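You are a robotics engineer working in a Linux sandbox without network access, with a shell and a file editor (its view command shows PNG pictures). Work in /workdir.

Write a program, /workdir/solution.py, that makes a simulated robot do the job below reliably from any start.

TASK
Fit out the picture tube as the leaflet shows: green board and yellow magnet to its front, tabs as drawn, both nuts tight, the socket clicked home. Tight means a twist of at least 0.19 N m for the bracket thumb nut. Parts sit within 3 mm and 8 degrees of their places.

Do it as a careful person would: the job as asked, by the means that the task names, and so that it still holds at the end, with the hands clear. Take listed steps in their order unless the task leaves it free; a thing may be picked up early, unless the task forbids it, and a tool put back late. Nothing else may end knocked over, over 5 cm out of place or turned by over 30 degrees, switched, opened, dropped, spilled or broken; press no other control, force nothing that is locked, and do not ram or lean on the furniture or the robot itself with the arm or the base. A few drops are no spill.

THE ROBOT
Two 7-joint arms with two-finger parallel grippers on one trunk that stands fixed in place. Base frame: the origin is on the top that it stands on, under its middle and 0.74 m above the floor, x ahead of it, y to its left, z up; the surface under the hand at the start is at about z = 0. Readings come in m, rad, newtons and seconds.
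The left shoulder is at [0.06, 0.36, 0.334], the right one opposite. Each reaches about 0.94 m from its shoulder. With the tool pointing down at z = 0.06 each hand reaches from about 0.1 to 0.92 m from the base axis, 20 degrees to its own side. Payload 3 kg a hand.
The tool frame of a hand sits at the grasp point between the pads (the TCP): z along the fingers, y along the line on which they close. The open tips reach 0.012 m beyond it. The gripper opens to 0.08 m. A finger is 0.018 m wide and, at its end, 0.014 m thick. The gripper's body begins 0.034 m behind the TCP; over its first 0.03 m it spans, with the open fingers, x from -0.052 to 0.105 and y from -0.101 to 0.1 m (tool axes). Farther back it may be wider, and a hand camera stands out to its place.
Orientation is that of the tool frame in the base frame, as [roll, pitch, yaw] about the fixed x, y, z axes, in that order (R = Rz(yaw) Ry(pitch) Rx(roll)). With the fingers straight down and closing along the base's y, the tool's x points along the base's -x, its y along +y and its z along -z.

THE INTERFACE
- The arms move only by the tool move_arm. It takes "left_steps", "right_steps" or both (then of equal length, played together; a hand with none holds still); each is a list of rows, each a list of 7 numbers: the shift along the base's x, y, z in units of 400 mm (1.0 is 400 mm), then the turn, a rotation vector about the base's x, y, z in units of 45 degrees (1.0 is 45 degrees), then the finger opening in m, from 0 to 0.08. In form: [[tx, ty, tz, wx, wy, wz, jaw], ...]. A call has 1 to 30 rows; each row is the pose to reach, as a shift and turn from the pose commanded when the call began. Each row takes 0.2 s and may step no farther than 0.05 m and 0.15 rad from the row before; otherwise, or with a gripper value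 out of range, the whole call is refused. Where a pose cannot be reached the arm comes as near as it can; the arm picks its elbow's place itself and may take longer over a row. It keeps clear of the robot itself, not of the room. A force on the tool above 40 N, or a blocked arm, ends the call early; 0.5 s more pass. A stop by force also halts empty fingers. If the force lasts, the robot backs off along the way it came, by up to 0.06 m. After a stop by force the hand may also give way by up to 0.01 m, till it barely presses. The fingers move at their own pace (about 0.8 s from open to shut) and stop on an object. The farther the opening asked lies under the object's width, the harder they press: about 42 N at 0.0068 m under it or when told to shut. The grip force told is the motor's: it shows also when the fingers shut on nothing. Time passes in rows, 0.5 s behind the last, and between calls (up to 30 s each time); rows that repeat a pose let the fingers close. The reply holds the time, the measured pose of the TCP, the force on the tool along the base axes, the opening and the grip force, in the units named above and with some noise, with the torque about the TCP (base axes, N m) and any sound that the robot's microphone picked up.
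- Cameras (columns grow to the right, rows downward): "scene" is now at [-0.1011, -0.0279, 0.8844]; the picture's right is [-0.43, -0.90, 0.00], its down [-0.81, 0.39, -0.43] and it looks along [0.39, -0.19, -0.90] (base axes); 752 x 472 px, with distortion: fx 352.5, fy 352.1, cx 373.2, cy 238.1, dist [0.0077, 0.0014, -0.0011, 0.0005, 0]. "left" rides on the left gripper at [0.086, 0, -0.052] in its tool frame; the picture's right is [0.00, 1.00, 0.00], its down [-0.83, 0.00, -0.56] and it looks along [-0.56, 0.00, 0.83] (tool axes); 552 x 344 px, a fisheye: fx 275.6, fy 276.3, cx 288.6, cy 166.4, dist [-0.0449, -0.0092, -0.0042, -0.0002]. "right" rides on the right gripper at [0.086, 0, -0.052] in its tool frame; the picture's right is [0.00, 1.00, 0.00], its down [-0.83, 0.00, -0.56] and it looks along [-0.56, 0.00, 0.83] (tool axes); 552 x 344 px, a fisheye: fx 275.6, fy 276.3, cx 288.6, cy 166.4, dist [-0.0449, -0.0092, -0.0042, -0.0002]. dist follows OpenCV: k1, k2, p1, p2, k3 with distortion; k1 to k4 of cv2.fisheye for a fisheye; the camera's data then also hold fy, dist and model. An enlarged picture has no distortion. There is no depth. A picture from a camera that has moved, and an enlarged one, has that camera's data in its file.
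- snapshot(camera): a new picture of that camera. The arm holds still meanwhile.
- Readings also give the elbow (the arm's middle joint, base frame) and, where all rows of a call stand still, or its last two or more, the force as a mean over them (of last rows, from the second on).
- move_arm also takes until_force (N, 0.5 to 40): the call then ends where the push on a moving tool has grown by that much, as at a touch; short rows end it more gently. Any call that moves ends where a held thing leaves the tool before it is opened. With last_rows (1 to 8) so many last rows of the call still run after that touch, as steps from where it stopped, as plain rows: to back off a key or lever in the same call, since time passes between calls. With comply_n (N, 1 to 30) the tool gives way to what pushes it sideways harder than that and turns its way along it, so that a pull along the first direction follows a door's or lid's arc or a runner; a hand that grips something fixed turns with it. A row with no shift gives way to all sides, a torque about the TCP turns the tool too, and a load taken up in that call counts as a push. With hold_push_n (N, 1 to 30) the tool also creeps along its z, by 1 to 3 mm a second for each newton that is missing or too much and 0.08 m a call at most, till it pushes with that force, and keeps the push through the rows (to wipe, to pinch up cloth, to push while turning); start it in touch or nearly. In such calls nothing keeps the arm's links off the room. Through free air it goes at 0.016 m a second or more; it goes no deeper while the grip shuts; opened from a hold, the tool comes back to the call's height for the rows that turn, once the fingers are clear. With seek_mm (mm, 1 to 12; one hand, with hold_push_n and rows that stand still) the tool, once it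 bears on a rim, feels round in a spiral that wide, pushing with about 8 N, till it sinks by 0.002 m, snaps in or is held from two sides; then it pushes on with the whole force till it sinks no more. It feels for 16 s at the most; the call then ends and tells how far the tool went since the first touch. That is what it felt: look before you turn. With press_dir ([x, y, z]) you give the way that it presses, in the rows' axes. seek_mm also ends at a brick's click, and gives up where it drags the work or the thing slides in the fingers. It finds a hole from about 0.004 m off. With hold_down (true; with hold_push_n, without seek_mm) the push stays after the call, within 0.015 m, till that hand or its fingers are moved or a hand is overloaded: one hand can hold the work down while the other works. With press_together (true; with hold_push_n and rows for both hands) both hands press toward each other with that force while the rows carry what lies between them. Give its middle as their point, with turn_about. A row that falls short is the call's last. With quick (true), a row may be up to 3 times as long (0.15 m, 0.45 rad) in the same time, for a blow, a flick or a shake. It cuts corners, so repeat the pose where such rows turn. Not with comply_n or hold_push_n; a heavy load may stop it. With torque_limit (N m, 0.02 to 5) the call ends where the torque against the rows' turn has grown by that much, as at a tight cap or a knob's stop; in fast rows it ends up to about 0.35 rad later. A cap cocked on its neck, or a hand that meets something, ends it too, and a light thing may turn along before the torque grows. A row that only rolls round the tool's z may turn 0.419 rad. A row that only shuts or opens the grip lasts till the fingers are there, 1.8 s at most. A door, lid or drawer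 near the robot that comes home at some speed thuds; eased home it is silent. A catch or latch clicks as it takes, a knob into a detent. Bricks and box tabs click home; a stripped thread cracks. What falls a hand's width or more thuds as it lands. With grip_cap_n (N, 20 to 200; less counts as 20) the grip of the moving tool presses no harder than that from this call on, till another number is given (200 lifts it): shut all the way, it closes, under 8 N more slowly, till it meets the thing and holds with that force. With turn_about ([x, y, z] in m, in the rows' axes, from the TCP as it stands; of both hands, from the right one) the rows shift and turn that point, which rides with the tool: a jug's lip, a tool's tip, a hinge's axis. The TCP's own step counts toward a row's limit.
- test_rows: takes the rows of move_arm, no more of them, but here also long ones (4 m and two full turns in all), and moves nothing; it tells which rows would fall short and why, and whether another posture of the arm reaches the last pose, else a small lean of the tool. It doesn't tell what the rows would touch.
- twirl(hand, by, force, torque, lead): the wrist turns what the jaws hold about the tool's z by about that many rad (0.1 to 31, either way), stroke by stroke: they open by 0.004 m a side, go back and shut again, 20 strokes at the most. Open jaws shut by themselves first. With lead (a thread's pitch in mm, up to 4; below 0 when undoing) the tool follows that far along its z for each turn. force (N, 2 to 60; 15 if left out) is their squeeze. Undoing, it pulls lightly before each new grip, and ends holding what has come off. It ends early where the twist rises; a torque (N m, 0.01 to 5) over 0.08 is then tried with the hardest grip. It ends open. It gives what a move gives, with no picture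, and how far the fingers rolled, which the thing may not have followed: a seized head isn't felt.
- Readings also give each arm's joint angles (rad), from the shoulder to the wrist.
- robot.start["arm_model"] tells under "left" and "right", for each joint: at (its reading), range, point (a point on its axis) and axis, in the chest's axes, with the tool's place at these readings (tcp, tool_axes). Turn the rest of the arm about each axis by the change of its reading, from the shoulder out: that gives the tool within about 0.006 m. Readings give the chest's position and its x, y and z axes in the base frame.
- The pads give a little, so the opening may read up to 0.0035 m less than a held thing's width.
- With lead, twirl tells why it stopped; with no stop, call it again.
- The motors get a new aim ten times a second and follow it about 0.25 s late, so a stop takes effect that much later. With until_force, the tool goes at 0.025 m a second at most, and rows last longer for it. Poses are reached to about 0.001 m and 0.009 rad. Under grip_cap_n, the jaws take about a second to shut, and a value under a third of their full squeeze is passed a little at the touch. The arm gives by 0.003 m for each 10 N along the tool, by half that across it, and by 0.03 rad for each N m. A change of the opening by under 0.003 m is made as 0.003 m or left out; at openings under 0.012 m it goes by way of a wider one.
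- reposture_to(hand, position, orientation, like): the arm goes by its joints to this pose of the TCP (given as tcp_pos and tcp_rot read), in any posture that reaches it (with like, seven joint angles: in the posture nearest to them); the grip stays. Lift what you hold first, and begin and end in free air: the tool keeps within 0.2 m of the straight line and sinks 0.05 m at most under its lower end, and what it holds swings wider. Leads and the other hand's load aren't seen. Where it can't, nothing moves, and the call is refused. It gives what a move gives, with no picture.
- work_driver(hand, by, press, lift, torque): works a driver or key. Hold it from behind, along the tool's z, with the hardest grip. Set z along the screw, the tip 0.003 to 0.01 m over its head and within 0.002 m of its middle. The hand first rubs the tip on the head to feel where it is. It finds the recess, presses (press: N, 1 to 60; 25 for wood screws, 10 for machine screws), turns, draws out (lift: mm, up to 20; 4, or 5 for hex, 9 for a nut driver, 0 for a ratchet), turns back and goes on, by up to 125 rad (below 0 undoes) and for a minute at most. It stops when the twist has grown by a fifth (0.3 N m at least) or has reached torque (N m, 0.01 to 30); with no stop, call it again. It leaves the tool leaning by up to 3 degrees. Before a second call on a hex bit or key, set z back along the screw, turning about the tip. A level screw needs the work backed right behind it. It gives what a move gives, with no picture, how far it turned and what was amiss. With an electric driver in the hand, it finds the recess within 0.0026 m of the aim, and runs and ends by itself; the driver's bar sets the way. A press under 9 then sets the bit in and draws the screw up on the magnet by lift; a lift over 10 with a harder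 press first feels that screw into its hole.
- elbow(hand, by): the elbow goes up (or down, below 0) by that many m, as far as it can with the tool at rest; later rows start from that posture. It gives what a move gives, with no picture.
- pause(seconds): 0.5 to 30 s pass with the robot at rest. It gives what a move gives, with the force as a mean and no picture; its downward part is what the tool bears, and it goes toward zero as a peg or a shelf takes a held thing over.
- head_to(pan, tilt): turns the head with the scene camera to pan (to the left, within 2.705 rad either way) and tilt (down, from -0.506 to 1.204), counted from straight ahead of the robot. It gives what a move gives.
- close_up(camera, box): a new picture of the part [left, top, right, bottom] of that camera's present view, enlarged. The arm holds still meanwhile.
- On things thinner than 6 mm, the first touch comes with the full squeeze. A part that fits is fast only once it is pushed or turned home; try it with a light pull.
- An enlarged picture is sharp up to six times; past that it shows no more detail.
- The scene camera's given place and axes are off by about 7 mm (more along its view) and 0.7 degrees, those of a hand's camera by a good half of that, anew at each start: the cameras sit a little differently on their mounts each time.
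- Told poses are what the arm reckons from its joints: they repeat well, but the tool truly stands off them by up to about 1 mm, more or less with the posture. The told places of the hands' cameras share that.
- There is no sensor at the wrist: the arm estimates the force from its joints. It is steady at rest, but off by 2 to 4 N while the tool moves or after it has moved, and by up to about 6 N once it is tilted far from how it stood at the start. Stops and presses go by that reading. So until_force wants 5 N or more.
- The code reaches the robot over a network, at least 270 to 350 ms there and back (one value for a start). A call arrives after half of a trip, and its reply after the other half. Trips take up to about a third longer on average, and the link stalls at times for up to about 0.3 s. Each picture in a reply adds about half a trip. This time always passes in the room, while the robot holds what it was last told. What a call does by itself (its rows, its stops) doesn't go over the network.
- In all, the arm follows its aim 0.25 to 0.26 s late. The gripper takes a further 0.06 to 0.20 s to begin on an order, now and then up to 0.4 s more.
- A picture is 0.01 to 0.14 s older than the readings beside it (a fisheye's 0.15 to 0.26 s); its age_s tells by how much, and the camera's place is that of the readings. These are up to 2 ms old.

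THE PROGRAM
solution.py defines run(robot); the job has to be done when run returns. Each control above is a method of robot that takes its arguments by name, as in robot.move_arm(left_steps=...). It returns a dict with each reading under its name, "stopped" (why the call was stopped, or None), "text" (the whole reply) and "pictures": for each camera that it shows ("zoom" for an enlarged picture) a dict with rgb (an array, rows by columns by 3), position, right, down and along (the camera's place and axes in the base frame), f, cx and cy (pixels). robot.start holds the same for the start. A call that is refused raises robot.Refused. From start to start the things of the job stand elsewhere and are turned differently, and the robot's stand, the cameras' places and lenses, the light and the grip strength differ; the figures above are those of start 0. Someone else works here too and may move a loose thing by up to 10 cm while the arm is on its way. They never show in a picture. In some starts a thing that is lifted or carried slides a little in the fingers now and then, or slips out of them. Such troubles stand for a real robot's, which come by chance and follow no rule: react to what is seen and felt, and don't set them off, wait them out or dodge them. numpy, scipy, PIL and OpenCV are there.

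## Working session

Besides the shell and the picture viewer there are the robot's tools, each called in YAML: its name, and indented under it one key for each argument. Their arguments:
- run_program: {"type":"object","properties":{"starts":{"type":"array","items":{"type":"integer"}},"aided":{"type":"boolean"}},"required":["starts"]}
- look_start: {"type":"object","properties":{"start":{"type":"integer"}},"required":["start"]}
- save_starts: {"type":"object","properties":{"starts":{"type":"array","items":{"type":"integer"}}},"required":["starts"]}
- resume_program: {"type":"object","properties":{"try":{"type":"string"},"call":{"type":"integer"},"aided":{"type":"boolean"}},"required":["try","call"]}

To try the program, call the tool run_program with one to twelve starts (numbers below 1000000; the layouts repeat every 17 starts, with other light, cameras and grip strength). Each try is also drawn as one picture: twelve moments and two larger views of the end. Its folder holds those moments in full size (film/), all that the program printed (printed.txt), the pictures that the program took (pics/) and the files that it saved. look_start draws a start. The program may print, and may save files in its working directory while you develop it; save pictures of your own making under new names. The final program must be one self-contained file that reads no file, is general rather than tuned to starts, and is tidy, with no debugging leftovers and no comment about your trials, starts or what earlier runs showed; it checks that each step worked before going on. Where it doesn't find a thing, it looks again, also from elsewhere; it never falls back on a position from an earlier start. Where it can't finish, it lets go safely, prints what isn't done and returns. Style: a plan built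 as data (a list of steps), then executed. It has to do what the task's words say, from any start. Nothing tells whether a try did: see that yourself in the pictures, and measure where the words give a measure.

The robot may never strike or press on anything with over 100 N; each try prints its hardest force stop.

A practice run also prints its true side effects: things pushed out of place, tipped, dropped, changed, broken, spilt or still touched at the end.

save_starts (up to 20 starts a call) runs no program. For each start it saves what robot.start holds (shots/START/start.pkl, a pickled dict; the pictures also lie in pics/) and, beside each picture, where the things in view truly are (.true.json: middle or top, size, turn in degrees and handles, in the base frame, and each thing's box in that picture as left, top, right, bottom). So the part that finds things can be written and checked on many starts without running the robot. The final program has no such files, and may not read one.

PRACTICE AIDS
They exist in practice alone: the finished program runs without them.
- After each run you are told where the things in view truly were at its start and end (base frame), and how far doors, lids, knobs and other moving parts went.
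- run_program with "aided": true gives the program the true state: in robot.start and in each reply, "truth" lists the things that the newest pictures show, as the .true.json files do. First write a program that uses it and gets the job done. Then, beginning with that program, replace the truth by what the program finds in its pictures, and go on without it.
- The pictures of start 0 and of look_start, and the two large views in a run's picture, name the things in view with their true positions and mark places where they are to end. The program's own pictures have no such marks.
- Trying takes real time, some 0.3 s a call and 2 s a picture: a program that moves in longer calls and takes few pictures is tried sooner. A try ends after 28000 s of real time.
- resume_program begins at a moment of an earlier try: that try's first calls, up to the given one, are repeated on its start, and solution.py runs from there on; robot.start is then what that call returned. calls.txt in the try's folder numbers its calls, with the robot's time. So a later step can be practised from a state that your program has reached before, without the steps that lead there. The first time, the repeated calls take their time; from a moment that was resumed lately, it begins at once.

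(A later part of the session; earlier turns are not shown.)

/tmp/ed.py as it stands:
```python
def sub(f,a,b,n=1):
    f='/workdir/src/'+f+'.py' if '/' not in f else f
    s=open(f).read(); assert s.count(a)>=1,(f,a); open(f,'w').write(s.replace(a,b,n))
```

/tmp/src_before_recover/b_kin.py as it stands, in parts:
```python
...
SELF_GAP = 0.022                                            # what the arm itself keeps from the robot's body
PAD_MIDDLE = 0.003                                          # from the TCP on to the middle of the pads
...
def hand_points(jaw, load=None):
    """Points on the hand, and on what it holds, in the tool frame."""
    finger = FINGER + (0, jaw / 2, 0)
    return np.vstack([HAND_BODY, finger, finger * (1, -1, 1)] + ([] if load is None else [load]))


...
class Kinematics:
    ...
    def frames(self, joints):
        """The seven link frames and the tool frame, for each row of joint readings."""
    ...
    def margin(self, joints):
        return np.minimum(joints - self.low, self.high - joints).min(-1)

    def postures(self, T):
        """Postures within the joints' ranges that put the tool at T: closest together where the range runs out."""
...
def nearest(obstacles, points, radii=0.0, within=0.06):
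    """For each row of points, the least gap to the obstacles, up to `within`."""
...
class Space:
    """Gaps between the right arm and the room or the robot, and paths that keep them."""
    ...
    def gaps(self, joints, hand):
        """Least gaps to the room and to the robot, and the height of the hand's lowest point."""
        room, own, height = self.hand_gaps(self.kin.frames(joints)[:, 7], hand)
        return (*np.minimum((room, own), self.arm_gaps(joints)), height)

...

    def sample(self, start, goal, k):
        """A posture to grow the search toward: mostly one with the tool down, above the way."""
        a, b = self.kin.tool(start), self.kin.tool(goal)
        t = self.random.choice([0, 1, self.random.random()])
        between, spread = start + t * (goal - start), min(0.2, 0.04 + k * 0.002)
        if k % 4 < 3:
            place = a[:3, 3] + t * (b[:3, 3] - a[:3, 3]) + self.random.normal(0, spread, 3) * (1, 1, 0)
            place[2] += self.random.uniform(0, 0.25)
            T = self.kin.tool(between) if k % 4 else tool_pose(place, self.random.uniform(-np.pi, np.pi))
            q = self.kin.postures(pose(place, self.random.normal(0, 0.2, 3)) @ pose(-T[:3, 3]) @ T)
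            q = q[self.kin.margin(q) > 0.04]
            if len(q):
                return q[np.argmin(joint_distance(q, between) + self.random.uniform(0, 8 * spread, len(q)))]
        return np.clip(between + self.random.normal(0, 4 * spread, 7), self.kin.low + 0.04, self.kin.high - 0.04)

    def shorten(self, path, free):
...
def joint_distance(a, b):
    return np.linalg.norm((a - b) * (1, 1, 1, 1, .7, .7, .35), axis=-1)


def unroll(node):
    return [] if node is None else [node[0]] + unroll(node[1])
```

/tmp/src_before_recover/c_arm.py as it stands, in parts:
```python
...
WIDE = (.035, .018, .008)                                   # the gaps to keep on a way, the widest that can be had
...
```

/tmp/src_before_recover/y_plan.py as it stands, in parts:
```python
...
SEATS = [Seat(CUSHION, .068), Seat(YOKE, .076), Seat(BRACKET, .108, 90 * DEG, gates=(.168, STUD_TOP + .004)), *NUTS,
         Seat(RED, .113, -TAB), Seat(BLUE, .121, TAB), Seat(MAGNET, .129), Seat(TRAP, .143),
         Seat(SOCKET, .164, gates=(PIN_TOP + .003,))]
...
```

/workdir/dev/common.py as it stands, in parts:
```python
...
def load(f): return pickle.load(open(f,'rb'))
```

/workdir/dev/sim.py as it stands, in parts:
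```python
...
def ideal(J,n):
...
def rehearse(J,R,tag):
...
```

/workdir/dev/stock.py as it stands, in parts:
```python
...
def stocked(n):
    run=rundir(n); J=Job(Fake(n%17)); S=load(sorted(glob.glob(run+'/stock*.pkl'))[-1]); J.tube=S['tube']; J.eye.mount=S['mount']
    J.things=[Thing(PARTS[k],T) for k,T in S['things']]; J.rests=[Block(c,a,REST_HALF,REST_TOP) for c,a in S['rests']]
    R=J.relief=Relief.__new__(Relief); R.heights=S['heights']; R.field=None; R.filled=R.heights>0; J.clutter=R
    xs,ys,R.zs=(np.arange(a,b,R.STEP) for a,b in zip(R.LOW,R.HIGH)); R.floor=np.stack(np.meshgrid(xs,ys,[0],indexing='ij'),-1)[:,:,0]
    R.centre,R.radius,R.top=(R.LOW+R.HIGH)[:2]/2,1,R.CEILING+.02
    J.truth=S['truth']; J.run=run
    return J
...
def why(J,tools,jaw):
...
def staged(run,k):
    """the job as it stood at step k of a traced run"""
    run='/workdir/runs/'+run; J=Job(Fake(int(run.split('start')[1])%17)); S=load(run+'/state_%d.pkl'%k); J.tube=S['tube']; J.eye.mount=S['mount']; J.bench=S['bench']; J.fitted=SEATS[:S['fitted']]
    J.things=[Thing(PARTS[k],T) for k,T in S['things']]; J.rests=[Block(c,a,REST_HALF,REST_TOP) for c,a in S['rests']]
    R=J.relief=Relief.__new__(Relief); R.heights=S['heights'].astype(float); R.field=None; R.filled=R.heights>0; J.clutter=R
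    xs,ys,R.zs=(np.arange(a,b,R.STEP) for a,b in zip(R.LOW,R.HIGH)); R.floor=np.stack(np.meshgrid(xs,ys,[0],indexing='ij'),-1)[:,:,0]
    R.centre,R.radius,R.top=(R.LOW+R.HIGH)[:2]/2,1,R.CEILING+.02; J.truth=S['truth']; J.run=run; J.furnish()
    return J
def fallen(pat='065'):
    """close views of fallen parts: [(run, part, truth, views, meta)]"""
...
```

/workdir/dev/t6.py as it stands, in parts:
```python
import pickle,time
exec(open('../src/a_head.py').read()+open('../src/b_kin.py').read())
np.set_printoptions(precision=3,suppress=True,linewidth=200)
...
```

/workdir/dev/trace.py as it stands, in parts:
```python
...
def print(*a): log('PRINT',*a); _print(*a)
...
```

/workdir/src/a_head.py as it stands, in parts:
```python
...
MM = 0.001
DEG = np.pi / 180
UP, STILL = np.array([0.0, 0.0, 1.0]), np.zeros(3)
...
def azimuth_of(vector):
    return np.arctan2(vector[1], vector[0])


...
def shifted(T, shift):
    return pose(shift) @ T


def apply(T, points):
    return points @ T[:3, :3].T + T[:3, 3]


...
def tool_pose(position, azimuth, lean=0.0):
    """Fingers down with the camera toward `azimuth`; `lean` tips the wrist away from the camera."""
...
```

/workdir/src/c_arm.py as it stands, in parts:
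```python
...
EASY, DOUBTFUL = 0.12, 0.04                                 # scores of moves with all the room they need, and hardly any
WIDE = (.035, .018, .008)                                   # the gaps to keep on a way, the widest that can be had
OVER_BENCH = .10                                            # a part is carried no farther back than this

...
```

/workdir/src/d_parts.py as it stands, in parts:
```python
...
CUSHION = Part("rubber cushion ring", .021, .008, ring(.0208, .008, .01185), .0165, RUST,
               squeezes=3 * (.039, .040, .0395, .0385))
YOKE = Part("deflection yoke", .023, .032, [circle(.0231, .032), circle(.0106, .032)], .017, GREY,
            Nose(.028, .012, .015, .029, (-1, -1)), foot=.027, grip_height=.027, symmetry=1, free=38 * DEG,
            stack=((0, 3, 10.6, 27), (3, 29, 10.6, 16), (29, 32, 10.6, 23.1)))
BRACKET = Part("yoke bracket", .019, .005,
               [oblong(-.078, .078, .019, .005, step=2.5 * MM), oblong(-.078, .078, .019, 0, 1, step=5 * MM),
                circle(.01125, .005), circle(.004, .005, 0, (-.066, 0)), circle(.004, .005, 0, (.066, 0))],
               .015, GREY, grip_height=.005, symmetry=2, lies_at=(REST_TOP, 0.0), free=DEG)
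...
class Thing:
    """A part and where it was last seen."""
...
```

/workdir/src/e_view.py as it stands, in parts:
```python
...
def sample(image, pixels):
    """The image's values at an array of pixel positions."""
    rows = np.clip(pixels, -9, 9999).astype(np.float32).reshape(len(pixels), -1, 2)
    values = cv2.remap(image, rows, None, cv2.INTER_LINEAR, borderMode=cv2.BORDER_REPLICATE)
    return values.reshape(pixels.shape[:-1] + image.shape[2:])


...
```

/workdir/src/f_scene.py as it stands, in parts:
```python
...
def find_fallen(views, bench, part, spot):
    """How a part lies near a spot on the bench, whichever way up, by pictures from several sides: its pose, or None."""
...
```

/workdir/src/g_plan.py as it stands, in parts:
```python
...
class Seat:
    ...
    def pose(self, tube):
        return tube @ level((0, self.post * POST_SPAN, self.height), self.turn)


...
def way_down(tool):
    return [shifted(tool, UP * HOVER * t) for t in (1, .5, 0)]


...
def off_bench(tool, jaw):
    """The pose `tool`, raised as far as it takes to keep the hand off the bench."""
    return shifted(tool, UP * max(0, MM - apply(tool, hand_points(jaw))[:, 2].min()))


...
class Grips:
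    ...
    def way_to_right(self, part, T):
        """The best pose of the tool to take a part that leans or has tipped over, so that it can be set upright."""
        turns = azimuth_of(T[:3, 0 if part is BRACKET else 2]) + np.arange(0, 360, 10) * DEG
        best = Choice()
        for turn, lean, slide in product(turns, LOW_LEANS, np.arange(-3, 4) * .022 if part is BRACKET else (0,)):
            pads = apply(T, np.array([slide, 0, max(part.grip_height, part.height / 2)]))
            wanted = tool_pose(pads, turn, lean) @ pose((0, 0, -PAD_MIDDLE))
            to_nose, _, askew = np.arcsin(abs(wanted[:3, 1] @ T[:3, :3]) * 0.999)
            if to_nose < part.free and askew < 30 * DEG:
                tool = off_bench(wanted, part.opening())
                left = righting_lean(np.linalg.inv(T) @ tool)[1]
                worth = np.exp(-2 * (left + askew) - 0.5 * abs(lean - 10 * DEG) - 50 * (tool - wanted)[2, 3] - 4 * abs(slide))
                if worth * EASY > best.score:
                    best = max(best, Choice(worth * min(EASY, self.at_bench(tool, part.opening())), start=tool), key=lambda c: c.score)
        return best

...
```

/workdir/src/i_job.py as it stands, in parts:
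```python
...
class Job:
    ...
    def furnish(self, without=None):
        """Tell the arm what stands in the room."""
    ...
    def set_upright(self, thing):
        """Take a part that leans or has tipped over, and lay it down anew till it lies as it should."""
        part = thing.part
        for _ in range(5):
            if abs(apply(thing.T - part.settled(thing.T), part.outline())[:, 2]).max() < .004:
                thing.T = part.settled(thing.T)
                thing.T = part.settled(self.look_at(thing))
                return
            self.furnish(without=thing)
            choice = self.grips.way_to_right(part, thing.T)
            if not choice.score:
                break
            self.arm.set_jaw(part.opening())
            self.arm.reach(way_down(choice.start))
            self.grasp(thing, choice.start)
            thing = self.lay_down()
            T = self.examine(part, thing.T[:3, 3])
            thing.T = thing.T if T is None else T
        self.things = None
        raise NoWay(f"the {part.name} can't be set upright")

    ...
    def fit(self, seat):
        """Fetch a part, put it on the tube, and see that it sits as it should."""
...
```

```bash
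cd /workdir; export OMP_NUM_THREADS=1; cat > /tmp/t13.py <<'E'
exec(open('/workdir/dev/sim.py').read())
J=stocked(13); R=ideal(J,13)
P=Space.path
def path(s,a,b,hand,back,wide):
    t=time.time(); r=P(s,a,b,hand,back,wide); print('  path',wide,r is not None and len(r),'%.1fs'%(time.time()-t),s.kin.tool(a)[:3,3],s.kin.tool(b)[:3,3],np.array(s.gaps([a,b],hand)).T.round(3).tolist(),np.round(b,2),flush=True); return r
Space.path=path
try: J.fit(SEATS[0])
except Failed as e: import traceback; traceback.print_exc(limit=-3)
E
python3 /tmp/t13.py > /tmp/a.txt 2>&1 & python3 - <<'E'
exec(open('/workdir/dev/stock.py').read())
for run,part,t,views,m in fallen('070')+fallen('069'):
    if part is not BRACKET: continue
    T=find_fallen(views,m['bench'],part,m['spot'])
    J=staged('065_'+run.split('_')[1],4); S=load(sorted(glob.glob(run+'/stock*.pkl'))[-1]); J.things=[Thing(PARTS[k],X) for k,X in S['things'] if np.linalg.norm(X[:2,3]-T[:2,3])>.02 and PARTS[k] not in (CUSHION,YOKE)]; J.tube=S['tube']; J.furnish()
    pickle.dump(T,open(run+'/bracket.pkl','wb'))
    print(run,T[:3,3],J.grips.way_to_right(part,T).score)
    for turn in (0,np.pi):
      for slide in (-.08,-.066,.066,.08):
        for lean in (5,35):
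            tool=off_bench(tool_pose(apply(T,np.array([slide,0,.005])),azimuth_of(T[:3,0])+turn,lean*DEG)@pose((0,0,-PAD_MIDDLE)),.054)
            if '070' in run: print(round(turn),slide,lean,why(J,way_down(tool),.054)[:170])
E
wait; cat /tmp/a.txt | cut -c1-230 | head -30
```

```text
/workdir/runs/070_start50 [ 0.243 -0.443  0.004] 0.0
0 -0.08 5 own 60 | Block@[ 0.26 -0.35] 0.4; Block@[ 0.26 -0.35] 7.3; Pillar@[ 0.26 -0.42] 7.5 | r60 o40 m0.14; r47 o53 m0.20; r37 o53 m0.26
0 -0.08 35 own 60 | Block@[ 0.26 -0.35] 3.3 | r60 o45 m0.35; r47 o45 m0.37; r34 o41 m0.44
0 -0.066 5 own 60 | Block@[ 0.26 -0.35] -5.4; Block@[ 0.26 -0.35] 1.4; Block@[ 0.26 -0.35] -5.6 | r55 o53 m0.15; r36 o53 m0.23; r24 o52 m0.26
0 -0.066 35 own 60 | Block@[ 0.26 -0.35] -1.8; Block@[ 0.26 -0.35] -0.9; Pillar@[ 0.26 -0.42] 7.7 | r60 o45 m0.31; r59 o46 m0.32; r48 o45 m0.35
0 0.066 5 own -6 | Block@[ 0.24 -0.49] 7.8; Block@[ 0.26 -0.35] 7.1; Block@[ 0.26 -0.35] 3.2 | r56 o5 m0.06; r31 o16 m0.06; r24 o30 m0.14
0 0.066 35 own 21 | Block@[ 0.24 -0.49] 4.4; Block@[ 0.26 -0.35] -13.3; Block@[ 0.26 -0.35] -15.6; Pillar@[ 0.26 -0.35] -12.4; Pillar@[ 0.26 -0.35] -1.3; Pillar@[ 0.26 -0.35] 0.0; P
0 0.08 5 own -11 |  | r60 o2 m0.06; r30 o13 m0.02; r11 o23 m0.08
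0 0.08 35 own 11 | Block@[ 0.26 -0.35] -4.8; Block@[ 0.26 -0.35] -8.6; Pillar@[ 0.26 -0.35] -1.2; Pillar@[ 0.26 -0.35] 0.0; Pillar@[ 0.26 -0.35] 0.0; Pillar@[ 0.26 -0.42] 0.0; Pill
3 -0.08 5 own 60 | Block@[ 0.26 -0.35] 1.8; Block@[ 0.26 -0.35] 5.8; Block@[ 0.26 -0.35] 0.0 | r50 o43 m0.26; r29 o41 m0.20; r16 o45 m0.29
3 -0.08 35 own 60 | Block@[ 0.26 -0.35] 2.4; Block@[ 0.26 -0.35] -13.3; Block@[ 0.26 -0.35] -16.7; Pillar@[ 0.26 -0.35] -12.7; Pillar@[ 0.26 -0.35] -1.1; Pillar@[ 0.26 -0.35] 0.0; P
3 -0.066 5 own 60 | Block@[ 0.26 -0.35] -7.0; Block@[ 0.26 -0.35] -1.2; Block@[ 0.26 -0.35] -11.2; Pillar@[ 0.26 -0.35] -0.1; Pillar@[ 0.26 -0.35] 7.0; Pillar@[ 0.26 -0.42] 6.6 | r4
3 -0.066 35 own 60 | Block@[ 0.26 -0.35] -6.7; Block@[ 0.26 -0.35] -13.3; Block@[ 0.26 -0.35] -23.8; Pillar@[ 0.26 -0.35] -17.4; Pillar@[ 0.26 -0.35] -5.4; Pillar@[ 0.26 -0.35] -1.4;
3 0.066 5 own 10 | Block@[ 0.24 -0.49] 7.1; Pillar@[ 0.26 -0.42] 7.5 | unreach; r55 o22 m0.01; r46 o21 m0.02
3 0.066 35 own -40 | Block@[ 0.24 -0.49] 4.8; Block@[ 0.26 -0.35] 7.5 | unreach; unreach; r60 o-31 m0.04
3 0.08 5 own -4 | Pillar@[ 0.26 -0.42] 7.5 | unreach; unreach; r59 o10 m0.02
3 0.08 35 own -54 |  | unreach; unreach; r60 o-31 m0.03
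/workdir/runs/069_start1001 [ 0.382 -0.432  0.01 ] 0.0
  path 0.035 False 7.0s [ 0.22 -0.94  0.35] [ 0.022 -0.183  0.076] [[0.033, 0.04, 0.336], [0.06, 0.028, 0.062]] [ 0.83 -1.23  1.82  2.93  1.12  1.35 -1.2 ]
  path 0.018 False 6.9s [ 0.22 -0.94  0.35] [ 0.022 -0.183  0.076] [[0.033, 0.04, 0.336], [0.06, 0.028, 0.062]] [ 0.83 -1.23  1.82  2.93  1.12  1.35 -1.2 ]
  path 0.008 False 7.1s [ 0.22 -0.94  0.35] [ 0.022 -0.183  0.076] [[0.033, 0.04, 0.336], [0.06, 0.028, 0.062]] [ 0.83 -1.23  1.82  2.93  1.12  1.35 -1.2 ]
  path 0.035 5 5.4s [ 0.22 -0.94  0.35] [ 0.022 -0.183  0.076] [[0.033, 0.04, 0.336], [0.06, 0.028, 0.062]] [-2.33  1.13 -1.34  2.94  1.07  1.27 -1.16]
  path 0.035 False 3.1s [ 0.022 -0.183  0.076] [ 0.292 -0.466  0.196] [[0.06, 0.028, 0.06], [0.013, 0.039, 0.18]] [-0.67 -0.28  0.25  2.73  0.06  1.3  -0.06]
  path 0.018 False 3.2s [ 0.022 -0.183  0.076] [ 0.292 -0.466  0.196] [[0.06, 0.028, 0.06], [0.013, 0.039, 0.18]] [-0.67 -0.28  0.25  2.73  0.06  1.3  -0.06]
  path 0.008 False 2.8s [ 0.022 -0.183  0.076] [ 0.292 -0.466  0.196] [[0.06, 0.028, 0.06], [0.013, 0.039, 0.18]] [-0.67 -0.28  0.25  2.73  0.06  1.3  -0.06]
  path 0.035 False 1.7s [ 0.022 -0.183  0.076] [ 0.292 -0.466  0.196] [[0.06, 0.028, 0.06], [0.013, 0.043, 0.18]] [-1.44 -0.51  1.05  2.71  0.35  1.37 -0.35]
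  path 0.018 False 1.6s [ 0.022 -0.183  0.076] [ 0.292 -0.466  0.196] [[0.06, 0.028, 0.06], [0.013, 0.043, 0.18]] [-1.44 -0.51  1.05  2.71  0.35  1.37 -0.35]
  path 0.008 False 2.1s [ 0.022 -0.183  0.076] [ 0.292 -0.466  0.196] [[0.06, 0.028, 0.06], [0.013, 0.043, 0.18]] [-1.44 -0.51  1.05  2.71  0.35  1.37 -0.35]
  path 0.035 False 2.1s [ 0.022 -0.183  0.076] [ 0.292 -0.466  0.196] [[0.06, 0.028, 0.06], [0.013, 0.041, 0.18]] [-2.2   1.28  1.75  2.64 -0.81  1.8   0.88]
  path 0.018 False 1.6s [ 0.022 -0.183  0.076] [ 0.292 -0.466  0.196] [[0.06, 0.028, 0.06], [0.013, 0.041, 0.18]] [-2.2   1.28  1.75  2.64 -0.81  1.8   0.88]
  path 0.008 False 3.1s [ 0.022 -0.183  0.076] [ 0.292 -0.466  0.196] [[0.06, 0.028, 0.06], [0.013, 0.041, 0.18]] [-2.2   1.28  1.75  2.64 -0.81  1.8   0.88]
Traceback (most recent call last):
  File "/tmp/t13.py", line 7, in <module>
    try: J.fit(SEATS[0])
         ~~~~~^^^^^^^^^^
  File "<string>", line 1859, in fit
  File "<string>", line 545, in reach
NoWay: the arm can't get there
```

```bash
cd /workdir; export OMP_NUM_THREADS=1; python3 - <<'E'
exec(open('/workdir/dev/sim.py').read())
J=stocked(13); R=ideal(J,13); J.furnish(without=[t for t in J.things if t.part is CUSHION][0]); S=J.arm.space; K=J.arm.kin
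for q in ([0.83,-1.23,1.82,2.93,1.12,1.35,-1.2],[-2.33,1.13,-1.34,2.94,1.07,1.27,-1.16]):
    q=np.array(q); T=K.tool(q); print(np.degrees(azimuth_of(T[:3,0])),np.degrees(np.arcsin(T[2,0])), 'start',R.q.round(2))
    for dz in np.arange(0,.3,.04):
        Q=K.postures(shifted(T,UP*dz))
        if not len(Q): print('none'); break
        q=Q[joint_distance(Q,q).argmin()]; print(round(dz,2),q.round(2),np.array(S.gaps([q],hand_points(.058))).T.round(3),K.margin(q).round(2))
E
grep -h "STEP\|reach\|#.*repost" runs/064_start47/log.txt | sed -n '/STEP 4/,/STEP 5/p' | cut -c1-170 | head -20
```

```text
-40.200200793412435 35.1452723831396 start [-1.01  0.28 -0.17  1.68 -0.44  1.43 -1.06]
0.0 [ 0.82 -1.21  1.82  2.93  1.11  1.33 -1.19] [[0.06  0.028 0.062]] 0.11
0.04 [ 0.91 -1.22  1.63  2.96  0.96  1.4  -1.18] [[0.06  0.028 0.102]] 0.08
0.08 [ 0.96 -1.31  1.48  2.96  0.84  1.53 -1.21] [[0.06  0.028 0.142]] 0.08
0.12 [ 0.98 -1.38  1.33  2.94  0.72  1.62 -1.24] [[0.06  0.028 0.182]] 0.1
0.16 [ 0.99 -1.37  1.17  2.91  0.56  1.67 -1.23] [[0.06  0.026 0.222]] 0.13
0.2 [ 1.02 -1.33  1.02  2.86  0.41  1.7  -1.2 ] [[0.06  0.01  0.262]] 0.18
0.24 [ 1.02 -1.3   0.9   2.79  0.29  1.76 -1.19] [[0.06  0.015 0.302]] 0.24
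0.28 [ 1.05 -1.25  0.79  2.72  0.18  1.82 -1.17] [[0.06  0.028 0.342]] 0.32
-40.180759512272544 34.91611775991537 start [-1.01  0.28 -0.17  1.68 -0.44  1.43 -1.06]
0.0 [-2.33  1.15 -1.34  2.94  1.08  1.29 -1.17] [[0.06  0.029 0.062]] 0.1
0.04 [-2.23  1.17 -1.53  2.97  0.94  1.37 -1.15] [[0.06  0.029 0.102]] 0.07
0.08 [-2.16  1.23 -1.7   2.97  0.8   1.47 -1.16] [[0.06  0.029 0.142]] 0.07
0.12 [-2.14  1.31 -1.84  2.95  0.68  1.58 -1.19] [[0.06  0.029 0.182]] 0.09
0.16 [-2.17  1.43 -1.94  2.9   0.59  1.71 -1.27] [[0.06  0.026 0.222]] 0.13
0.2 [-2.15  1.37 -2.1   2.86  0.44  1.73 -1.24] [[0.06  0.009 0.262]] 0.18
0.24 [-2.19  1.4  -2.19  2.79  0.35  1.81 -1.29] [[0.06  0.013 0.302]] 0.25
0.28 [-2.21  1.36 -2.29  2.71  0.25  1.86 -1.3 ] [[0.06  0.029 0.342]] 0.33
STEP 4 fit the rubber cushion ring call 42
   #49 repost t=110 (6.7) p=[0.2521, -0.2357, 0.1525] w=0.0580 g=0 F=[-0.7, -3.0, -3.2] Tz=-0.42 q=[-1.47, 0.2, 1.82, 2.71, 0.08, 1.31, -0.33] 
   #50 repost t=113 (6.4) p=[0.235, -0.2297, 0.1819] w=0.0580 g=0 F=[-1.0, -1.2, -2.5] Tz=-0.23 q=[-0.33, -0.51, 1.1, 2.77, 0.28, 1.39, -1.05] 
   #51 repost t=116 (3.7) p=[0.1035, -0.1188, 0.3611] w=0.0580 g=0 F=[-0.9, 1.2, -0.7] Tz=-0.2 q=[0.94, -1.14, 0.27, 2.84, 0.38, 1.43, -1.66] 
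   #52 repost t=120 (5.7) p=[-0.1191, -0.2114, 0.4393] w=0.0580 g=0 F=[-2.9, -1.1, 0.2] Tz=-0.35 q=[2.27, -1.44, 0.33, 2.86, -0.03, 1.3, 0.76] 
   #53 repost t=124 (4.0) p=[-0.0729, -0.2553, 0.1014] w=0.0580 g=0 F=[-2.4, 1.5, 0.2] Tz=0.11 q=[1.13, -0.91, 1.55, 2.93, 0.99, 1.46, -0.98] 
   #54 repost t=125 (3.6) p=[0.023, -0.1821, 0.0759] w=0.0580 g=0 F=[-2.1, 1.7, -1.3] Tz=0.07 q=[0.82, -1.19, 1.82, 2.93, 1.1, 1.32, -1.19] 
   #85 repost t=180 (4.9) p=[-0.0182, -0.2081, 0.1184] w=0.0800 g=0 F=[-2.4, 1.7, -0.6] Tz=0.02 q=[1.04, -1.29, 1.58, 2.95, 1.03, 1.59, -1.09] 
   #86 repost t=182 (1.8) p=[-0.1601, -0.1876, 0.1998] w=0.0800 g=0 F=[-2.8, 1.4, -0.2] Tz=-0.02 q=[1.31, -1.31, 1.34, 2.74, 0.88, 1.55, -0.78] 
   #87 repost t=184 (2.9) p=[0.0793, -0.2019, 0.3266] w=0.0800 g=0 F=[-4.4, -1.8, 1.5] Tz=-0.08 q=[1.12, -1.22, 0.41, 2.89, 0.14, 1.72, -0.48] 
   #88 repost t=187 (3.7) p=[0.3011, -0.2944, 0.368] w=0.0800 g=0 F=[-1.6, -2.1, -1.5] Tz=-0.01 q=[0.18, -0.74, 0.26, 2.61, -0.16, 1.64, -0.6] 
   #89 repost t=189 (3.1) p=[0.3001, -0.6505, 0.3497] w=0.0800 g=0 F=[-2.1, -1.8, -0.9] Tz=-0.18 q=[-0.75, -0.27, 0.11, 2.33, -0.46, 1.56, -0.74] 
   #92 repost t=192 (1.6) p=[0.3599, -0.5294, 0.35] w=0.0800 g=0 F=[-0.2, -1.0, -1.2] Tz=-0.14 q=[-0.58, -0.52, 0.14, 2.51, -0.1, 1.36, -0.65] 
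   #95 repost t=194 (2.2) p=[0.2997, -0.4003, 0.3498] w=0.0800 g=0 F=[-1.0, -1.5, -1.1] Tz=-0.19 q=[-0.39, -0.57, 0.32, 2.53, -0.06, 1.77, -0.38] 
   #98 repost t=197 (2.4) p=[0.3605, -0.2799, 0.3506] w=0.0800 g=0 F=[-0.7, -0.1, -0.5] Tz=-0.07 q=[-0.25, -0.65, 0.43, 2.54, 0.22, 1.48, -0.19] 
   #101 repost t=200 (2.5) p=[0.2999, -0.1504, 0.3501] w=0.0800 g=0 F=[-0.8, -4.6, -1.5] Tz=-0.57 q=[-0.56, -0.6, 0.97, 2.31, 0.47, 1.91, -0.06] 
   #104 repost t=202 (2.0) p=[0.3597, -0.0302, 0.3499] w=0.0800 g=0 F=[-1.2, -3.0, -3.0] Tz=-0.19 q=[-0.59, -0.58, 1.17, 2.16, 0.59, 1.54, 0.12] 
   #107 repost t=207 (6.2) p=[0.5601, -0.0493, 0.3503] w=0.0800 g=0 F=[-2.2, -0.5, -0.3] Tz=-0.06 q=[-0.68, 0.46, 1.41, 1.86, -0.48, 1.25, -2.47] 
   #109 repost t=210 (3.5) p=[0.5598, -0.3009, 0.3501] w=0.0800 g=0 F=[-2.5, -0.2, -0.9] Tz=-0.09 q=[-1.52, 0.73, 1.88, 2.14, -0.71, 1.33, -2.7] 
   #111 repost t=212 (1.9) p=[0.5594, -0.5507, 0.3499] w=0.0800 g=0 F=[-1.6, -0.6, 1.2] Tz=-0.02 q=[-1.74, 1.09, 1.85, 2.0, -1.02, 1.6, -3.02] 
```

```bash
cd /workdir; export OMP_NUM_THREADS=1; cat > dev/hard.py <<'E'
# collect the path queries that took long or failed
exec(open('/workdir/dev/sim.py').read())
P=Space.path; Q=[]
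def path(s,a,b,hand,back,wide):
    t=time.time(); r=P(s,a,b,hand,back,wide)
    if wide==WIDE[0] and (r is None or time.time()-t>2): Q.append(dict(n=n,a=a,b=b,hand=hand,back=back,fitted=len(J.fitted),room=[o for o in s.room if o is not J.relief],ok=r is not None))
    return r
Space.path=path
for n in map(int,sys.argv[2:]):
    J=stocked(n); R=ideal(J,n); rehearse(J,R,n)
for q in Q: q['room']=[(type(o).__name__,vars(o)) for o in q['room']]
pickle.dump(Q,open(sys.argv[1],'wb')); print(len(Q))
E
python3 dev/hard.py /tmp/hardA.pkl 13 2 6 & python3 dev/hard.py /tmp/hardB.pkl 1 8 4 3; wait
```

```text
1 n=12 L=7.4 bad=0 71s ['nut L1.1 x0.16 z0.19', 'sock L1.4 x0.26 z0.39'] []
13 n=0 L=0.0 bad=0 94s [] ["the arm can't get there", "the arm can't get there", "the arm can't get there", 'GAVE UP']
8 n=13 L=7.1 bad=0 95s ['brac L0.9 x0.26 z0.41'] []
2 n=14 L=8.0 bad=0 96s ['brac L1.2 x0.14 z0.41'] ["the arm can't get there"]
4 n=11 L=5.5 bad=1 87s [] []
6 n=15 L=9.3 bad=0 76s ['brac L1.1 x0.21 z0.40', 'ring L1.3 x0.08 z0.30', 'ring L0.8 x0.26 z0.34'] []
19
3 n=12 L=7.6 bad=0 42s ['nut L1.2 x0.16 z0.27', 'ring L1.1 x0.07 z0.21'] []
10
```

```bash
cd /workdir; export OMP_NUM_THREADS=1; cat > dev/hard2.py <<'E'
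exec(open('/workdir/dev/sim.py').read())
def queries():
    out=[]; Js={}
    for q in load('/tmp/hardA.pkl')+load('/tmp/hardB.pkl'):
        J=Js.setdefault(q['n'],None) or Js.__setitem__(q['n'],stocked(q['n'])) or Js[q['n']]
        room=[]
        for k,v in q['room']:
            o=globals()[k].__new__(globals()[k]); vars(o).update(v); room.append(o)
        out.append((J.arm.space,room+[J.relief],q))
    return out
if sys.argv[1:]==['list']:
    for i,(S,room,q) in enumerate(queries()):
        S.furnish(room); print(i,q['n'],q['fitted'],q['ok'],q['back'],S.kin.tool(q['a'])[:3,3],S.kin.tool(q['b'])[:3,3],q['a'].round(1),q['b'].round(1))
E
python3 dev/hard2.py list
```

```text
0 13 0 False -1 [ 0.22 -0.94  0.35] [ 0.022 -0.183  0.076] [-1.   0.3 -0.2  1.7 -0.4  1.4 -1.1] [ 0.8 -1.2  1.8  2.9  1.1  1.4 -1.2]
1 13 0 True -1 [ 0.22 -0.94  0.35] [ 0.022 -0.183  0.076] [-1.   0.3 -0.2  1.7 -0.4  1.4 -1.1] [-2.3  1.1 -1.3  2.9  1.1  1.3 -1.2]
2 13 0 False 0.1 [ 0.022 -0.183  0.076] [ 0.292 -0.466  0.196] [-2.3  1.2 -1.3  2.9  1.1  1.4 -1.2] [-0.7 -0.3  0.2  2.7  0.1  1.3 -0.1]
3 13 0 False 0.1 [ 0.022 -0.183  0.076] [ 0.292 -0.466  0.196] [-2.3  1.2 -1.3  2.9  1.1  1.4 -1.2] [-1.4 -0.5  1.   2.7  0.4  1.4 -0.4]
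4 13 0 False 0.1 [ 0.022 -0.183  0.076] [ 0.292 -0.466  0.196] [-2.3  1.2 -1.3  2.9  1.1  1.4 -1.2] [-2.2  1.3  1.8  2.6 -0.8  1.8  0.9]
5 13 0 False 0.1 [ 0.022 -0.183  0.096] [ 0.421 -0.199  0.076] [-2.3  1.3 -1.4  2.9  1.1  1.4 -1.2] [ 0.6  0.4 -0.1  2.3 -0.   1.1 -0.1]
6 13 0 False 0.1 [ 0.022 -0.183  0.096] [ 0.421 -0.199  0.076] [-2.3  1.3 -1.4  2.9  1.1  1.4 -1.2] [ 1.4  0.6 -0.9  2.3  0.5  1.2 -0.4]
7 13 0 False 0.1 [ 0.022 -0.183  0.096] [ 0.421 -0.199  0.076] [-2.3  1.3 -1.4  2.9  1.1  1.4 -1.2] [-0.7  0.9  1.2  2.2 -0.8  1.4  0.5]
8 13 0 False 0.1 [ 0.022 -0.183  0.116] [ 0.421 -0.199  0.076] [-2.2  1.3 -1.5  3.   1.   1.5 -1.2] [ 0.6  0.4 -0.1  2.3 -0.   1.1 -0.1]
9 13 0 False 0.1 [ 0.022 -0.183  0.116] [ 0.421 -0.199  0.076] [-2.2  1.3 -1.5  3.   1.   1.5 -1.2] [ 1.4  0.6 -0.9  2.3  0.5  1.2 -0.4]
10 13 0 False 0.1 [ 0.022 -0.183  0.116] [ 0.421 -0.199  0.076] [-2.2  1.3 -1.5  3.   1.   1.5 -1.2] [-0.7  0.9  1.2  2.2 -0.8  1.4  0.5]
11 2 2 True 0.1 [ 0.159 -0.593  0.081] [ 0.207 -0.517  0.187] [ 0.4 -0.7 -2.4  2.7 -2.6 -0.3 -2.6] [ 0.1 -1.3 -1.4  2.8 -0.7  1.5  1.3]
12 2 3 False -1 [ 0.256 -0.517  0.197] [ 0.135 -0.653  0.076] [ 0.2 -0.8 -1.3  2.8 -0.3  1.2  1. ] [ 0.3  0.6 -1.3  2.7 -2.6  0.   0.7]
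13 2 5 False 0.1 [ 0.263 -0.219  0.076] [ 0.285 -0.489  0.196] [-0.4 -1.   2.4  2.9  2.4  0.  -3.4] [-2.1 -1.1  1.4  2.5  0.8  1.9 -0.6]
14 2 5 False 0.1 [ 0.263 -0.219  0.076] [ 0.285 -0.489  0.196] [-0.4 -1.   2.4  2.9  2.4  0.  -3.4] [-1.8 -0.3  1.2  2.6  0.4  1.5 -0.1]
15 2 5 False 0.1 [ 0.263 -0.219  0.076] [ 0.285 -0.489  0.196] [-0.4 -1.   2.4  2.9  2.4  0.  -3.4] [-1.  -0.2  0.3  2.6  0.2  1.4  0.1]
16 2 9 True -1 [ 0.258 -0.45   0.206] [ 0.395 -0.673  0.078] [-1.2 -0.6  0.8  2.8  0.3  1.4 -0.3] [ 0.6  0.8 -1.2  2.6  2.3  1.   1. ]
17 6 2 True 0.1 [ 0.234 -0.543  0.081] [ 0.209 -0.474  0.187] [ 0.6 -0.7 -2.3  2.7 -2.6 -0.2 -2.5] [ 0.1 -1.4 -1.4  2.9 -0.7  1.5  1.4]
18 6 4 True 0.1 [ 0.171 -0.583  0.076] [ 0.286 -0.388  0.196] [ 0.5  0.8 -1.2  2.6 -2.6 -0.4  1.3] [ 0.8 -0.5 -0.8  2.8 -0.5  1.4  0. ]
19 1 9 True 0.1 [ 0.375 -0.471  0.078] [ 0.278 -0.228  0.198] [-2.  -0.2  1.8  2.9  2.5  0.5  0.5] [-1.9  0.4  2.5  2.7 -0.3  1.3  0.1]
20 8 4 False -1 [ 0.131 -0.501  0.053] [ 0.161 -0.453  0.076] [ 2.2 -0.4 -2.8  2.7  2.5 -0.5  0.3] [-2.3 -1.5  1.8  2.9  1.4  2.1 -0.6]
21 8 4 True 0.1 [ 0.161 -0.453  0.076] [ 0.38  -0.141  0.076] [-2.3 -1.5  1.8  2.9  1.4  2.1 -0.6] [-1.4 -0.6  1.9  2.7  1.9  1.2  0.5]
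22 8 9 True -1 [ 0.259 -0.351  0.206] [ 0.425 -0.526  0.078] [-2.   1.   1.8  2.8 -0.5  1.7  0.9] [-2.2 -0.9  1.8  2.7  2.1  1.3  0.8]
23 8 9 True 0.1 [ 0.425 -0.526  0.078] [ 0.284 -0.364  0.198] [-2.8 -0.2  2.3  2.7  1.9  0.7  0.5] [-2.3  0.6  2.1  2.8 -0.2  1.4  0.6]
24 4 0 True -1 [ 0.22 -0.94  0.35] [ 0.136 -0.212  0.076] [-1.   0.3 -0.2  1.7 -0.4  1.4 -1.1] [-0.2  0.2  1.4  2.9 -0.6  1.1  0.1]
25 4 1 False -1 [ 0.259 -0.248  0.206] [ 0.159 -0.093  0.089] [-1.3  1.   1.8  2.6 -0.6  1.8  0.8] [ 0.3 -1.1  2.   3.   1.4  0.6 -2.3]
26 4 4 False -1 [ 0.259 -0.316  0.206] [ 0.208 -0.453  0.075] [ 1.3 -1.5 -1.4  2.7 -0.7  1.8  1.3] [ 1.4 -0.3 -1.9  2.9  2.5 -0.3 -1.6]
27 4 4 False 0.1 [ 0.208 -0.453  0.075] [ 0.4   -0.48   0.075] [ 1.6 -0.2 -2.2  2.8  2.8 -0.3 -2. ] [ 2.1 -0.1 -2.5  2.8  0.1  0.3  1. ]
28 4 9 True -1 [ 0.259 -0.249  0.206] [ 0.44  -0.342  0.078] [-1.4  1.4  1.8  2.7 -0.8  1.8  1.1] [ 1.5  1.1 -1.4  2.8  2.1  1.6  0.8]
```

```bash
cd /workdir; export OMP_NUM_THREADS=1; cat > dev/hard3.py <<'E'
exec(open('/workdir/dev/hard2.py').read())
mode,N=sys.argv[1],int(sys.argv[2])
def path(self, start, goal, hand, back, wide):
        ends, tools = np.array(self.gaps([start, goal], hand)), self.kin.frames([start, goal])[:, 7]
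        ends = ends - 0.2 * abs(ends - [[0], [SELF_GAP], [0]]) - 0.5 * MM
        places, need = tools[:, :3, 3], np.minimum((.033, .045), ends[1:].min(1))
        lean, back = min(np.cos(55 * DEG), -tools[:, 2, 2].max() - 0.02), min(back, places[:, 0].min() - .02)
        def allowed(q):
            tools = self.kin.frames(q)[:, 7]
            ok = (-tools[:, 2, 2] > lean) & (tools[:, 0, 3] > back) & (self.kin.margin(q) > 0)
            if not ok.any(): return ok
            room, *others = self.gaps(q, hand)
            widened = ends[0] + 0.2 * np.linalg.norm(tools[:, None, :3, 3] - places, axis=-1)
            return ok & (room > np.minimum(wide, widened.min(1))) & np.all(np.transpose(others) > need, 1)
        def free(a, b):
            q = np.linspace(a, b, int(abs(b - a).max() / 0.035) + 2)[1:]
            return allowed(q[::-5]).all() and allowed(q).all()
        if free(start, goal): return [start, goal]
        trees = [[(start, None)], [(goal, None)]]
        for k in range(N):
            g = k % 2 if mode in 'ab' else int(len(trees[1]) * self.random.random() < len(trees[0]) * self.random.random())
            if mode=='a' or k % 8 < 4 or k<20: aim = self.sample(start, goal, k)
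            elif mode in 'bc':
                t=trees[g]; aim=np.clip(t[int(len(t)*self.random.random()**.5)][0]+self.random.normal(0,.2,7),self.kin.low+.04,self.kin.high-.04)
            else:
                t=np.array([n[0] for n in trees[g]]); q=t[(len(t)*self.random.random(40)**.5).astype(int)]+self.random.normal(0,.2,(40,7))
                q=np.clip(q,self.kin.low+.04,self.kin.high-.04)
                aim=q[np.argmax(allowed(q)*joint_distance(q[:,None],t).min(1))]
            reached = []
            for tree in (trees[g], trees[1 - g]):
                node = tree[joint_distance(np.array([n[0] for n in tree]), aim).argmin()]
                for _ in range(8):
                    span = abs(aim - node[0]).max()
                    q = node[0] + (aim - node[0]) * min(1, 0.4 / max(span, 1e-9))
                    if span < 1e-9 or not free(node[0], q): break
                    node = (q, node); tree.append(node)
                reached.append(node)
                if len(reached) == 1: aim = node[0]
            if abs(reached[0][0] - reached[1][0]).max() < 1e-9: return k
        return None
res=[]; t0=time.time()
for i,(S,room,q) in enumerate(queries()):
    if i in (3,4,6,7,8,9,10,15): continue
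    S.furnish(room); res.append((i,path(S,q['a'],q['b'],q['hand'],q['back'],.008)))
print(mode,'%.0fs'%(time.time()-t0),' '.join('%d:%s'%r for r in res))
E
(python3 dev/hard3.py a 1500; python3 dev/hard3.py c 1500) & python3 dev/hard3.py b 1500;  python3 dev/hard3.py d 1500; wait
```

```text
b 74s 0:375 1:345 2:None 5:None 11:99 12:5 13:409 14:710 16:36 17:73 18:8 19:12 20:130 21:19 22:43 23:[array([-2.806, -0.247,  2.313,  2.693,  1.897,  0.72 ,  0.512]), array([-2.346,  0.609,  2.093,  2.793, -0.215,  1.364,  0.608])] 24:21 25:268 26:64 27:49 28:883
a 89s 0:662 1:5 2:None 5:None 11:40 12:2 13:562 14:586 16:13 17:70 18:8 19:12 20:370 21:22 22:11 23:[array([-2.806, -0.247,  2.313,  2.693,  1.897,  0.72 ,  0.512]), array([-2.346,  0.609,  2.093,  2.793, -0.215,  1.364,  0.608])] 24:37 25:None 26:69 27:76 28:256
c 63s 0:286 1:37 2:None 5:None 11:88 12:5 13:210 14:51 16:59 17:128 18:23 19:14 20:333 21:37 22:39 23:[array([-2.806, -0.247,  2.313,  2.693,  1.897,  0.72 ,  0.512]), array([-2.346,  0.609,  2.093,  2.793, -0.215,  1.364,  0.608])] 24:38 25:1016 26:107 27:21 28:207
d 156s 0:268 1:64 2:1381 5:None 11:82 12:24 13:65 14:103 16:4 17:31 18:18 19:14 20:47 21:5 22:45 23:[array([-2.806, -0.247,  2.313,  2.693,  1.897,  0.72 ,  0.512]), array([-2.346,  0.609,  2.093,  2.793, -0.215,  1.364,  0.608])] 24:31 25:1151 26:44 27:20 28:77
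```

```bash
cd /workdir; export OMP_NUM_THREADS=1; python3 - <<'E'
exec(open('/tmp/ed.py').read())
s=open('src/b_kin.py').read(); a=s.index('    def path(self'); b=s.index('    def sample(self')
s=s[:a]+'''    def path(self, start, goal, hand, back, wide, tries):
        """Postures from start to goal with free straight joint moves between them, or None.

        On the way the tool keeps pointing down and stays ahead of x = `back`. The arm strays most in the middle of
        a move, so away from the ends the gap to the room has to widen, up to `wide`.
        """
        ends, tools = np.array(self.gaps([start, goal], hand)), self.kin.frames([start, goal])[:, 7]
        ends = ends - 0.2 * abs(ends - [[0], [SELF_GAP], [0]]) - 0.5 * MM
        places, need = tools[:, :3, 3], np.minimum((.033, .045), ends[1:].min(1))
        lean, back = min(np.cos(55 * DEG), -tools[:, 2, 2].max() - 0.02), min(back, places[:, 0].min() - .02)

        def allowed(q):
            tools, (room, *others) = self.kin.frames(q)[:, 7], self.gaps(q, hand)
            widened = (ends[0] + 0.2 * np.linalg.norm(tools[:, None, :3, 3] - places, axis=-1)).min(1)
            return ((-tools[:, 2, 2] > lean) & (tools[:, 0, 3] > back) & (room > np.minimum(wide, widened))
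                    & np.all(np.transpose(others) > need, 1))

        def free(a, b):
            q = np.linspace(a, b, int(abs(b - a).max() / 0.035) + 2)[1:]
            return allowed(q[::-5]).all() and allowed(q).all()

        if free(start, goal):
            return [start, goal]
        trees = [[(start, None)], [(goal, None)]]
        for k in range(tries):
            order = np.argsort([len(tree) * self.random.random() for tree in trees])     # the hemmed-in one first
            aim = self.sample(start, goal, k) if k % 8 < 4 else self.sample_by(trees[order[0]], allowed)
            tips = {}
            for side in order:
                tips[side] = grow(trees[side], aim, free)
                aim = tips[side][0]
            if np.allclose(tips[0][0], tips[1][0]):
                return self.shorten(unroll(tips[0])[::-1] + unroll(tips[1])[1:], free)
        return None

    def sample_by(self, tree, allowed):
        """A posture close by those of a search tree, where it hasn't been yet."""
        known = np.array([q for q, _ in tree])
        q = known[np.int32(len(known) * np.sqrt(self.random.random(20)))] + self.random.normal(0, 0.2, (20, 7))
        q = np.clip(q, self.kin.low + 0.04, self.kin.high - 0.04)
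        return q[np.argmax(allowed(q) * joint_distance(q[:, None], known).min(1))]

'''+s[b:]
open('src/b_kin.py','w').write(s)
sub('b_kin','''def unroll(node):''','''def grow(tree, aim, free):
    """Extend a tree of (posture, parent) toward the posture `aim`; gives the node that came nearest."""
    node = tree[joint_distance(np.array([q for q, _ in tree]), aim).argmin()]
    for q in np.linspace(node[0], aim, int(np.ceil(abs(aim - node[0]).max() / 0.4)) + 1)[1:9]:
        if not free(node[0], q):
            break
        node = (q, node)
        tree.append(node)
    return node


def unroll(node):''')
sub('c_arm','''WIDE = (.035, .018, .008)                                   # the gaps to keep on a way, the widest that can be had
''','')
sub('c_arm','''        for _ in range(5):
            path = next(filter(None, (self.space.path(self.joints, goal, hand, back, wide) for wide in WIDE)), None)
''','''        demands = [(back, .035, 250), (back, .018, 300), (back, .008, 700), (-1, .008, 900)]
        for _ in range(5):
            path = next(filter(None, (self.space.path(self.joints, goal, hand, *demand) for demand in demands)), None)
''')
sub('g_plan',"np.arange(-3, 4) * .022 if","np.arange(-7, 8) * .011 if")
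E
python3 dev/sim.py 13 2 1 4 8 6 > /tmp/simA.txt 2>&1 &
python3 - <<'E'
exec(open('/workdir/dev/stock.py').read())
for run in ('/workdir/runs/070_start50','/workdir/runs/069_start1001'):
    T=load(run+'/bracket.pkl'); part=BRACKET
    J=staged('065_'+run.split('_')[1],4); S=load(sorted(glob.glob(run+'/stock*.pkl'))[-1]); J.things=[Thing(PARTS[k],X) for k,X in S['things'] if np.linalg.norm(X[:2,3]-T[:2,3])>.02 and PARTS[k] not in (CUSHION,YOKE)]; J.tube=S['tube']; J.furnish()
    c=J.grips.way_to_right(part,T); print(run,T[:3,3],c.score,c.score and np.linalg.inv(T)@c.start)
    for turn in (0,np.pi):
      for slide in (-.066,0,.066):
        for lean in (-10,5,35):
            tool=off_bench(tool_pose(apply(T,np.array([slide,0,.005])),azimuth_of(T[:3,0])+turn,lean*DEG)@pose((0,0,-PAD_MIDDLE)),.054)
            if '069' in run: print(round(turn),slide,lean,why(J,way_down(tool),.054)[:170])
E
```

```text
/workdir/runs/070_start50 [ 0.243 -0.443  0.004] 0.02235175616094214 [[ 0.834 -0.     0.552 -0.079]
 [-0.14  -0.967  0.212 -0.002]
 [ 0.534 -0.254 -0.807  0.013]
 [ 0.     0.     0.     1.   ]]
/workdir/runs/069_start1001 [ 0.382 -0.432  0.01 ] 0.0 0.0
0 -0.066 -10 own 60 | Relief@[ 0.38 -0.3 ] -4.1 | r60 o45 m0.31; r51 o52 m0.27; r43 o51 m0.34
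0 -0.066 5 own 60 | Relief@[ 0.38 -0.3 ] -6.9 | r55 o46 m0.36; r41 o45 m0.42; r31 o45 m0.45
0 -0.066 35 own 60 | Relief@[ 0.38 -0.3 ] -11.9 | r0 o43 m0.70; r-13 o41 m0.71; r-28 o41 m0.73
0 0 -10 own 60 | Block@[ 0.26 -0.45] 7.4; Block@[ 0.26 -0.45] -9.6; Pillar@[ 0.26 -0.45] -0.8; Pillar@[ 0.26 -0.45] 1.1; Pillar@[ 0.26 -0.45] 5.1 | r60 o52 m0.28; r60 o52 m0.34; 
0 0 5 own 60 | Relief@[ 0.38 -0.3 ] 2.6; Block@[ 0.26 -0.45] -1.8 | r60 o46 m0.28; r60 o45 m0.29; r60 o46 m0.32
0 0 35 own 60 | Relief@[ 0.38 -0.3 ] -3.8 | r39 o45 m0.49; r25 o43 m0.54; r11 o42 m0.55
0 0.066 -10 own 60 | Block@[ 0.26 -0.45] -7.0; Block@[ 0.26 -0.45] -6.7; Block@[ 0.26 -0.45] -11.8; Pillar@[ 0.26 -0.45] -13.8; Pillar@[ 0.26 -0.45] -1.8; Pillar@[ 0.26 -0.45] 2.2; P
0 0.066 5 own 60 | Block@[ 0.26 -0.45] -6.2; Block@[ 0.26 -0.45] -4.4; Block@[ 0.26 -0.45] -10.2; Pillar@[ 0.26 -0.45] -13.5; Pillar@[ 0.26 -0.45] -1.9; Pillar@[ 0.26 -0.45] 2.1 | 
0 0.066 35 own 60 | Block@[ 0.26 -0.45] -4.4; Block@[ 0.26 -0.45] -12.6; Block@[ 0.26 -0.45] -13.0; Pillar@[ 0.26 -0.45] -12.7; Pillar@[ 0.26 -0.45] -1.7; Pillar@[ 0.26 -0.45] 2.3 |
3 -0.066 -10 own 60 | Relief@[ 0.38 -0.3 ] -8.7 | r47 o48 m0.32; r33 o47 m0.28; r23 o43 m0.18
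3 -0.066 5 own 60 | Relief@[ 0.38 -0.3 ] -5.5 | r60 o50 m0.31; r57 o51 m0.32; r47 o53 m0.34
3 -0.066 35 own 60 | Relief@[ 0.38 -0.3 ] -2.5; Block@[ 0.26 -0.45] 7.6 | r60 o45 m0.36; r55 o45 m0.38; r38 o42 m0.41
3 0 -10 own 60 | Relief@[ 0.38 -0.3 ] -2.5; Block@[ 0.26 -0.45] -0.3 | r60 o49 m0.29; r60 o50 m0.30; r60 o52 m0.32
3 0 5 own 60 | Block@[ 0.26 -0.45] -6.4; Pillar@[ 0.26 -0.45] 2.8 | r60 o47 m0.21; r60 o46 m0.25; r60 o47 m0.27
3 0 35 own 60 | Block@[ 0.26 -0.45] -11.5; Block@[ 0.26 -0.45] -20.2; Pillar@[ 0.26 -0.45] -13.8; Pillar@[ 0.26 -0.45] -1.9; Pillar@[ 0.26 -0.45] 2.1 | r48 o40 m0.24; r34 o40 m0
3 0.066 -10 own 60 | Block@[ 0.26 -0.45] -5.4; Block@[ 0.26 -0.45] -3.1; Block@[ 0.26 -0.45] -11.8; Pillar@[ 0.26 -0.45] -13.9; Pillar@[ 0.26 -0.45] -1.9; Pillar@[ 0.26 -0.45] 2.1 | 
3 0.066 5 own 60 | Block@[ 0.26 -0.45] -7.0; Block@[ 0.26 -0.45] -6.2; Block@[ 0.26 -0.45] -10.2; Pillar@[ 0.26 -0.45] -13.8; Pillar@[ 0.26 -0.45] -1.9; Pillar@[ 0.26 -0.45] 2.1; P
3 0.066 35 own 60 | Block@[ 0.26 -0.45] -7.0; Block@[ 0.26 -0.45] -9.6; Block@[ 0.26 -0.45] -12.0; Pillar@[ 0.26 -0.45] -9.5; Pillar@[ 0.26 -0.45] -1.9; Pillar@[ 0.26 -0.45] 2.1; Pi
```

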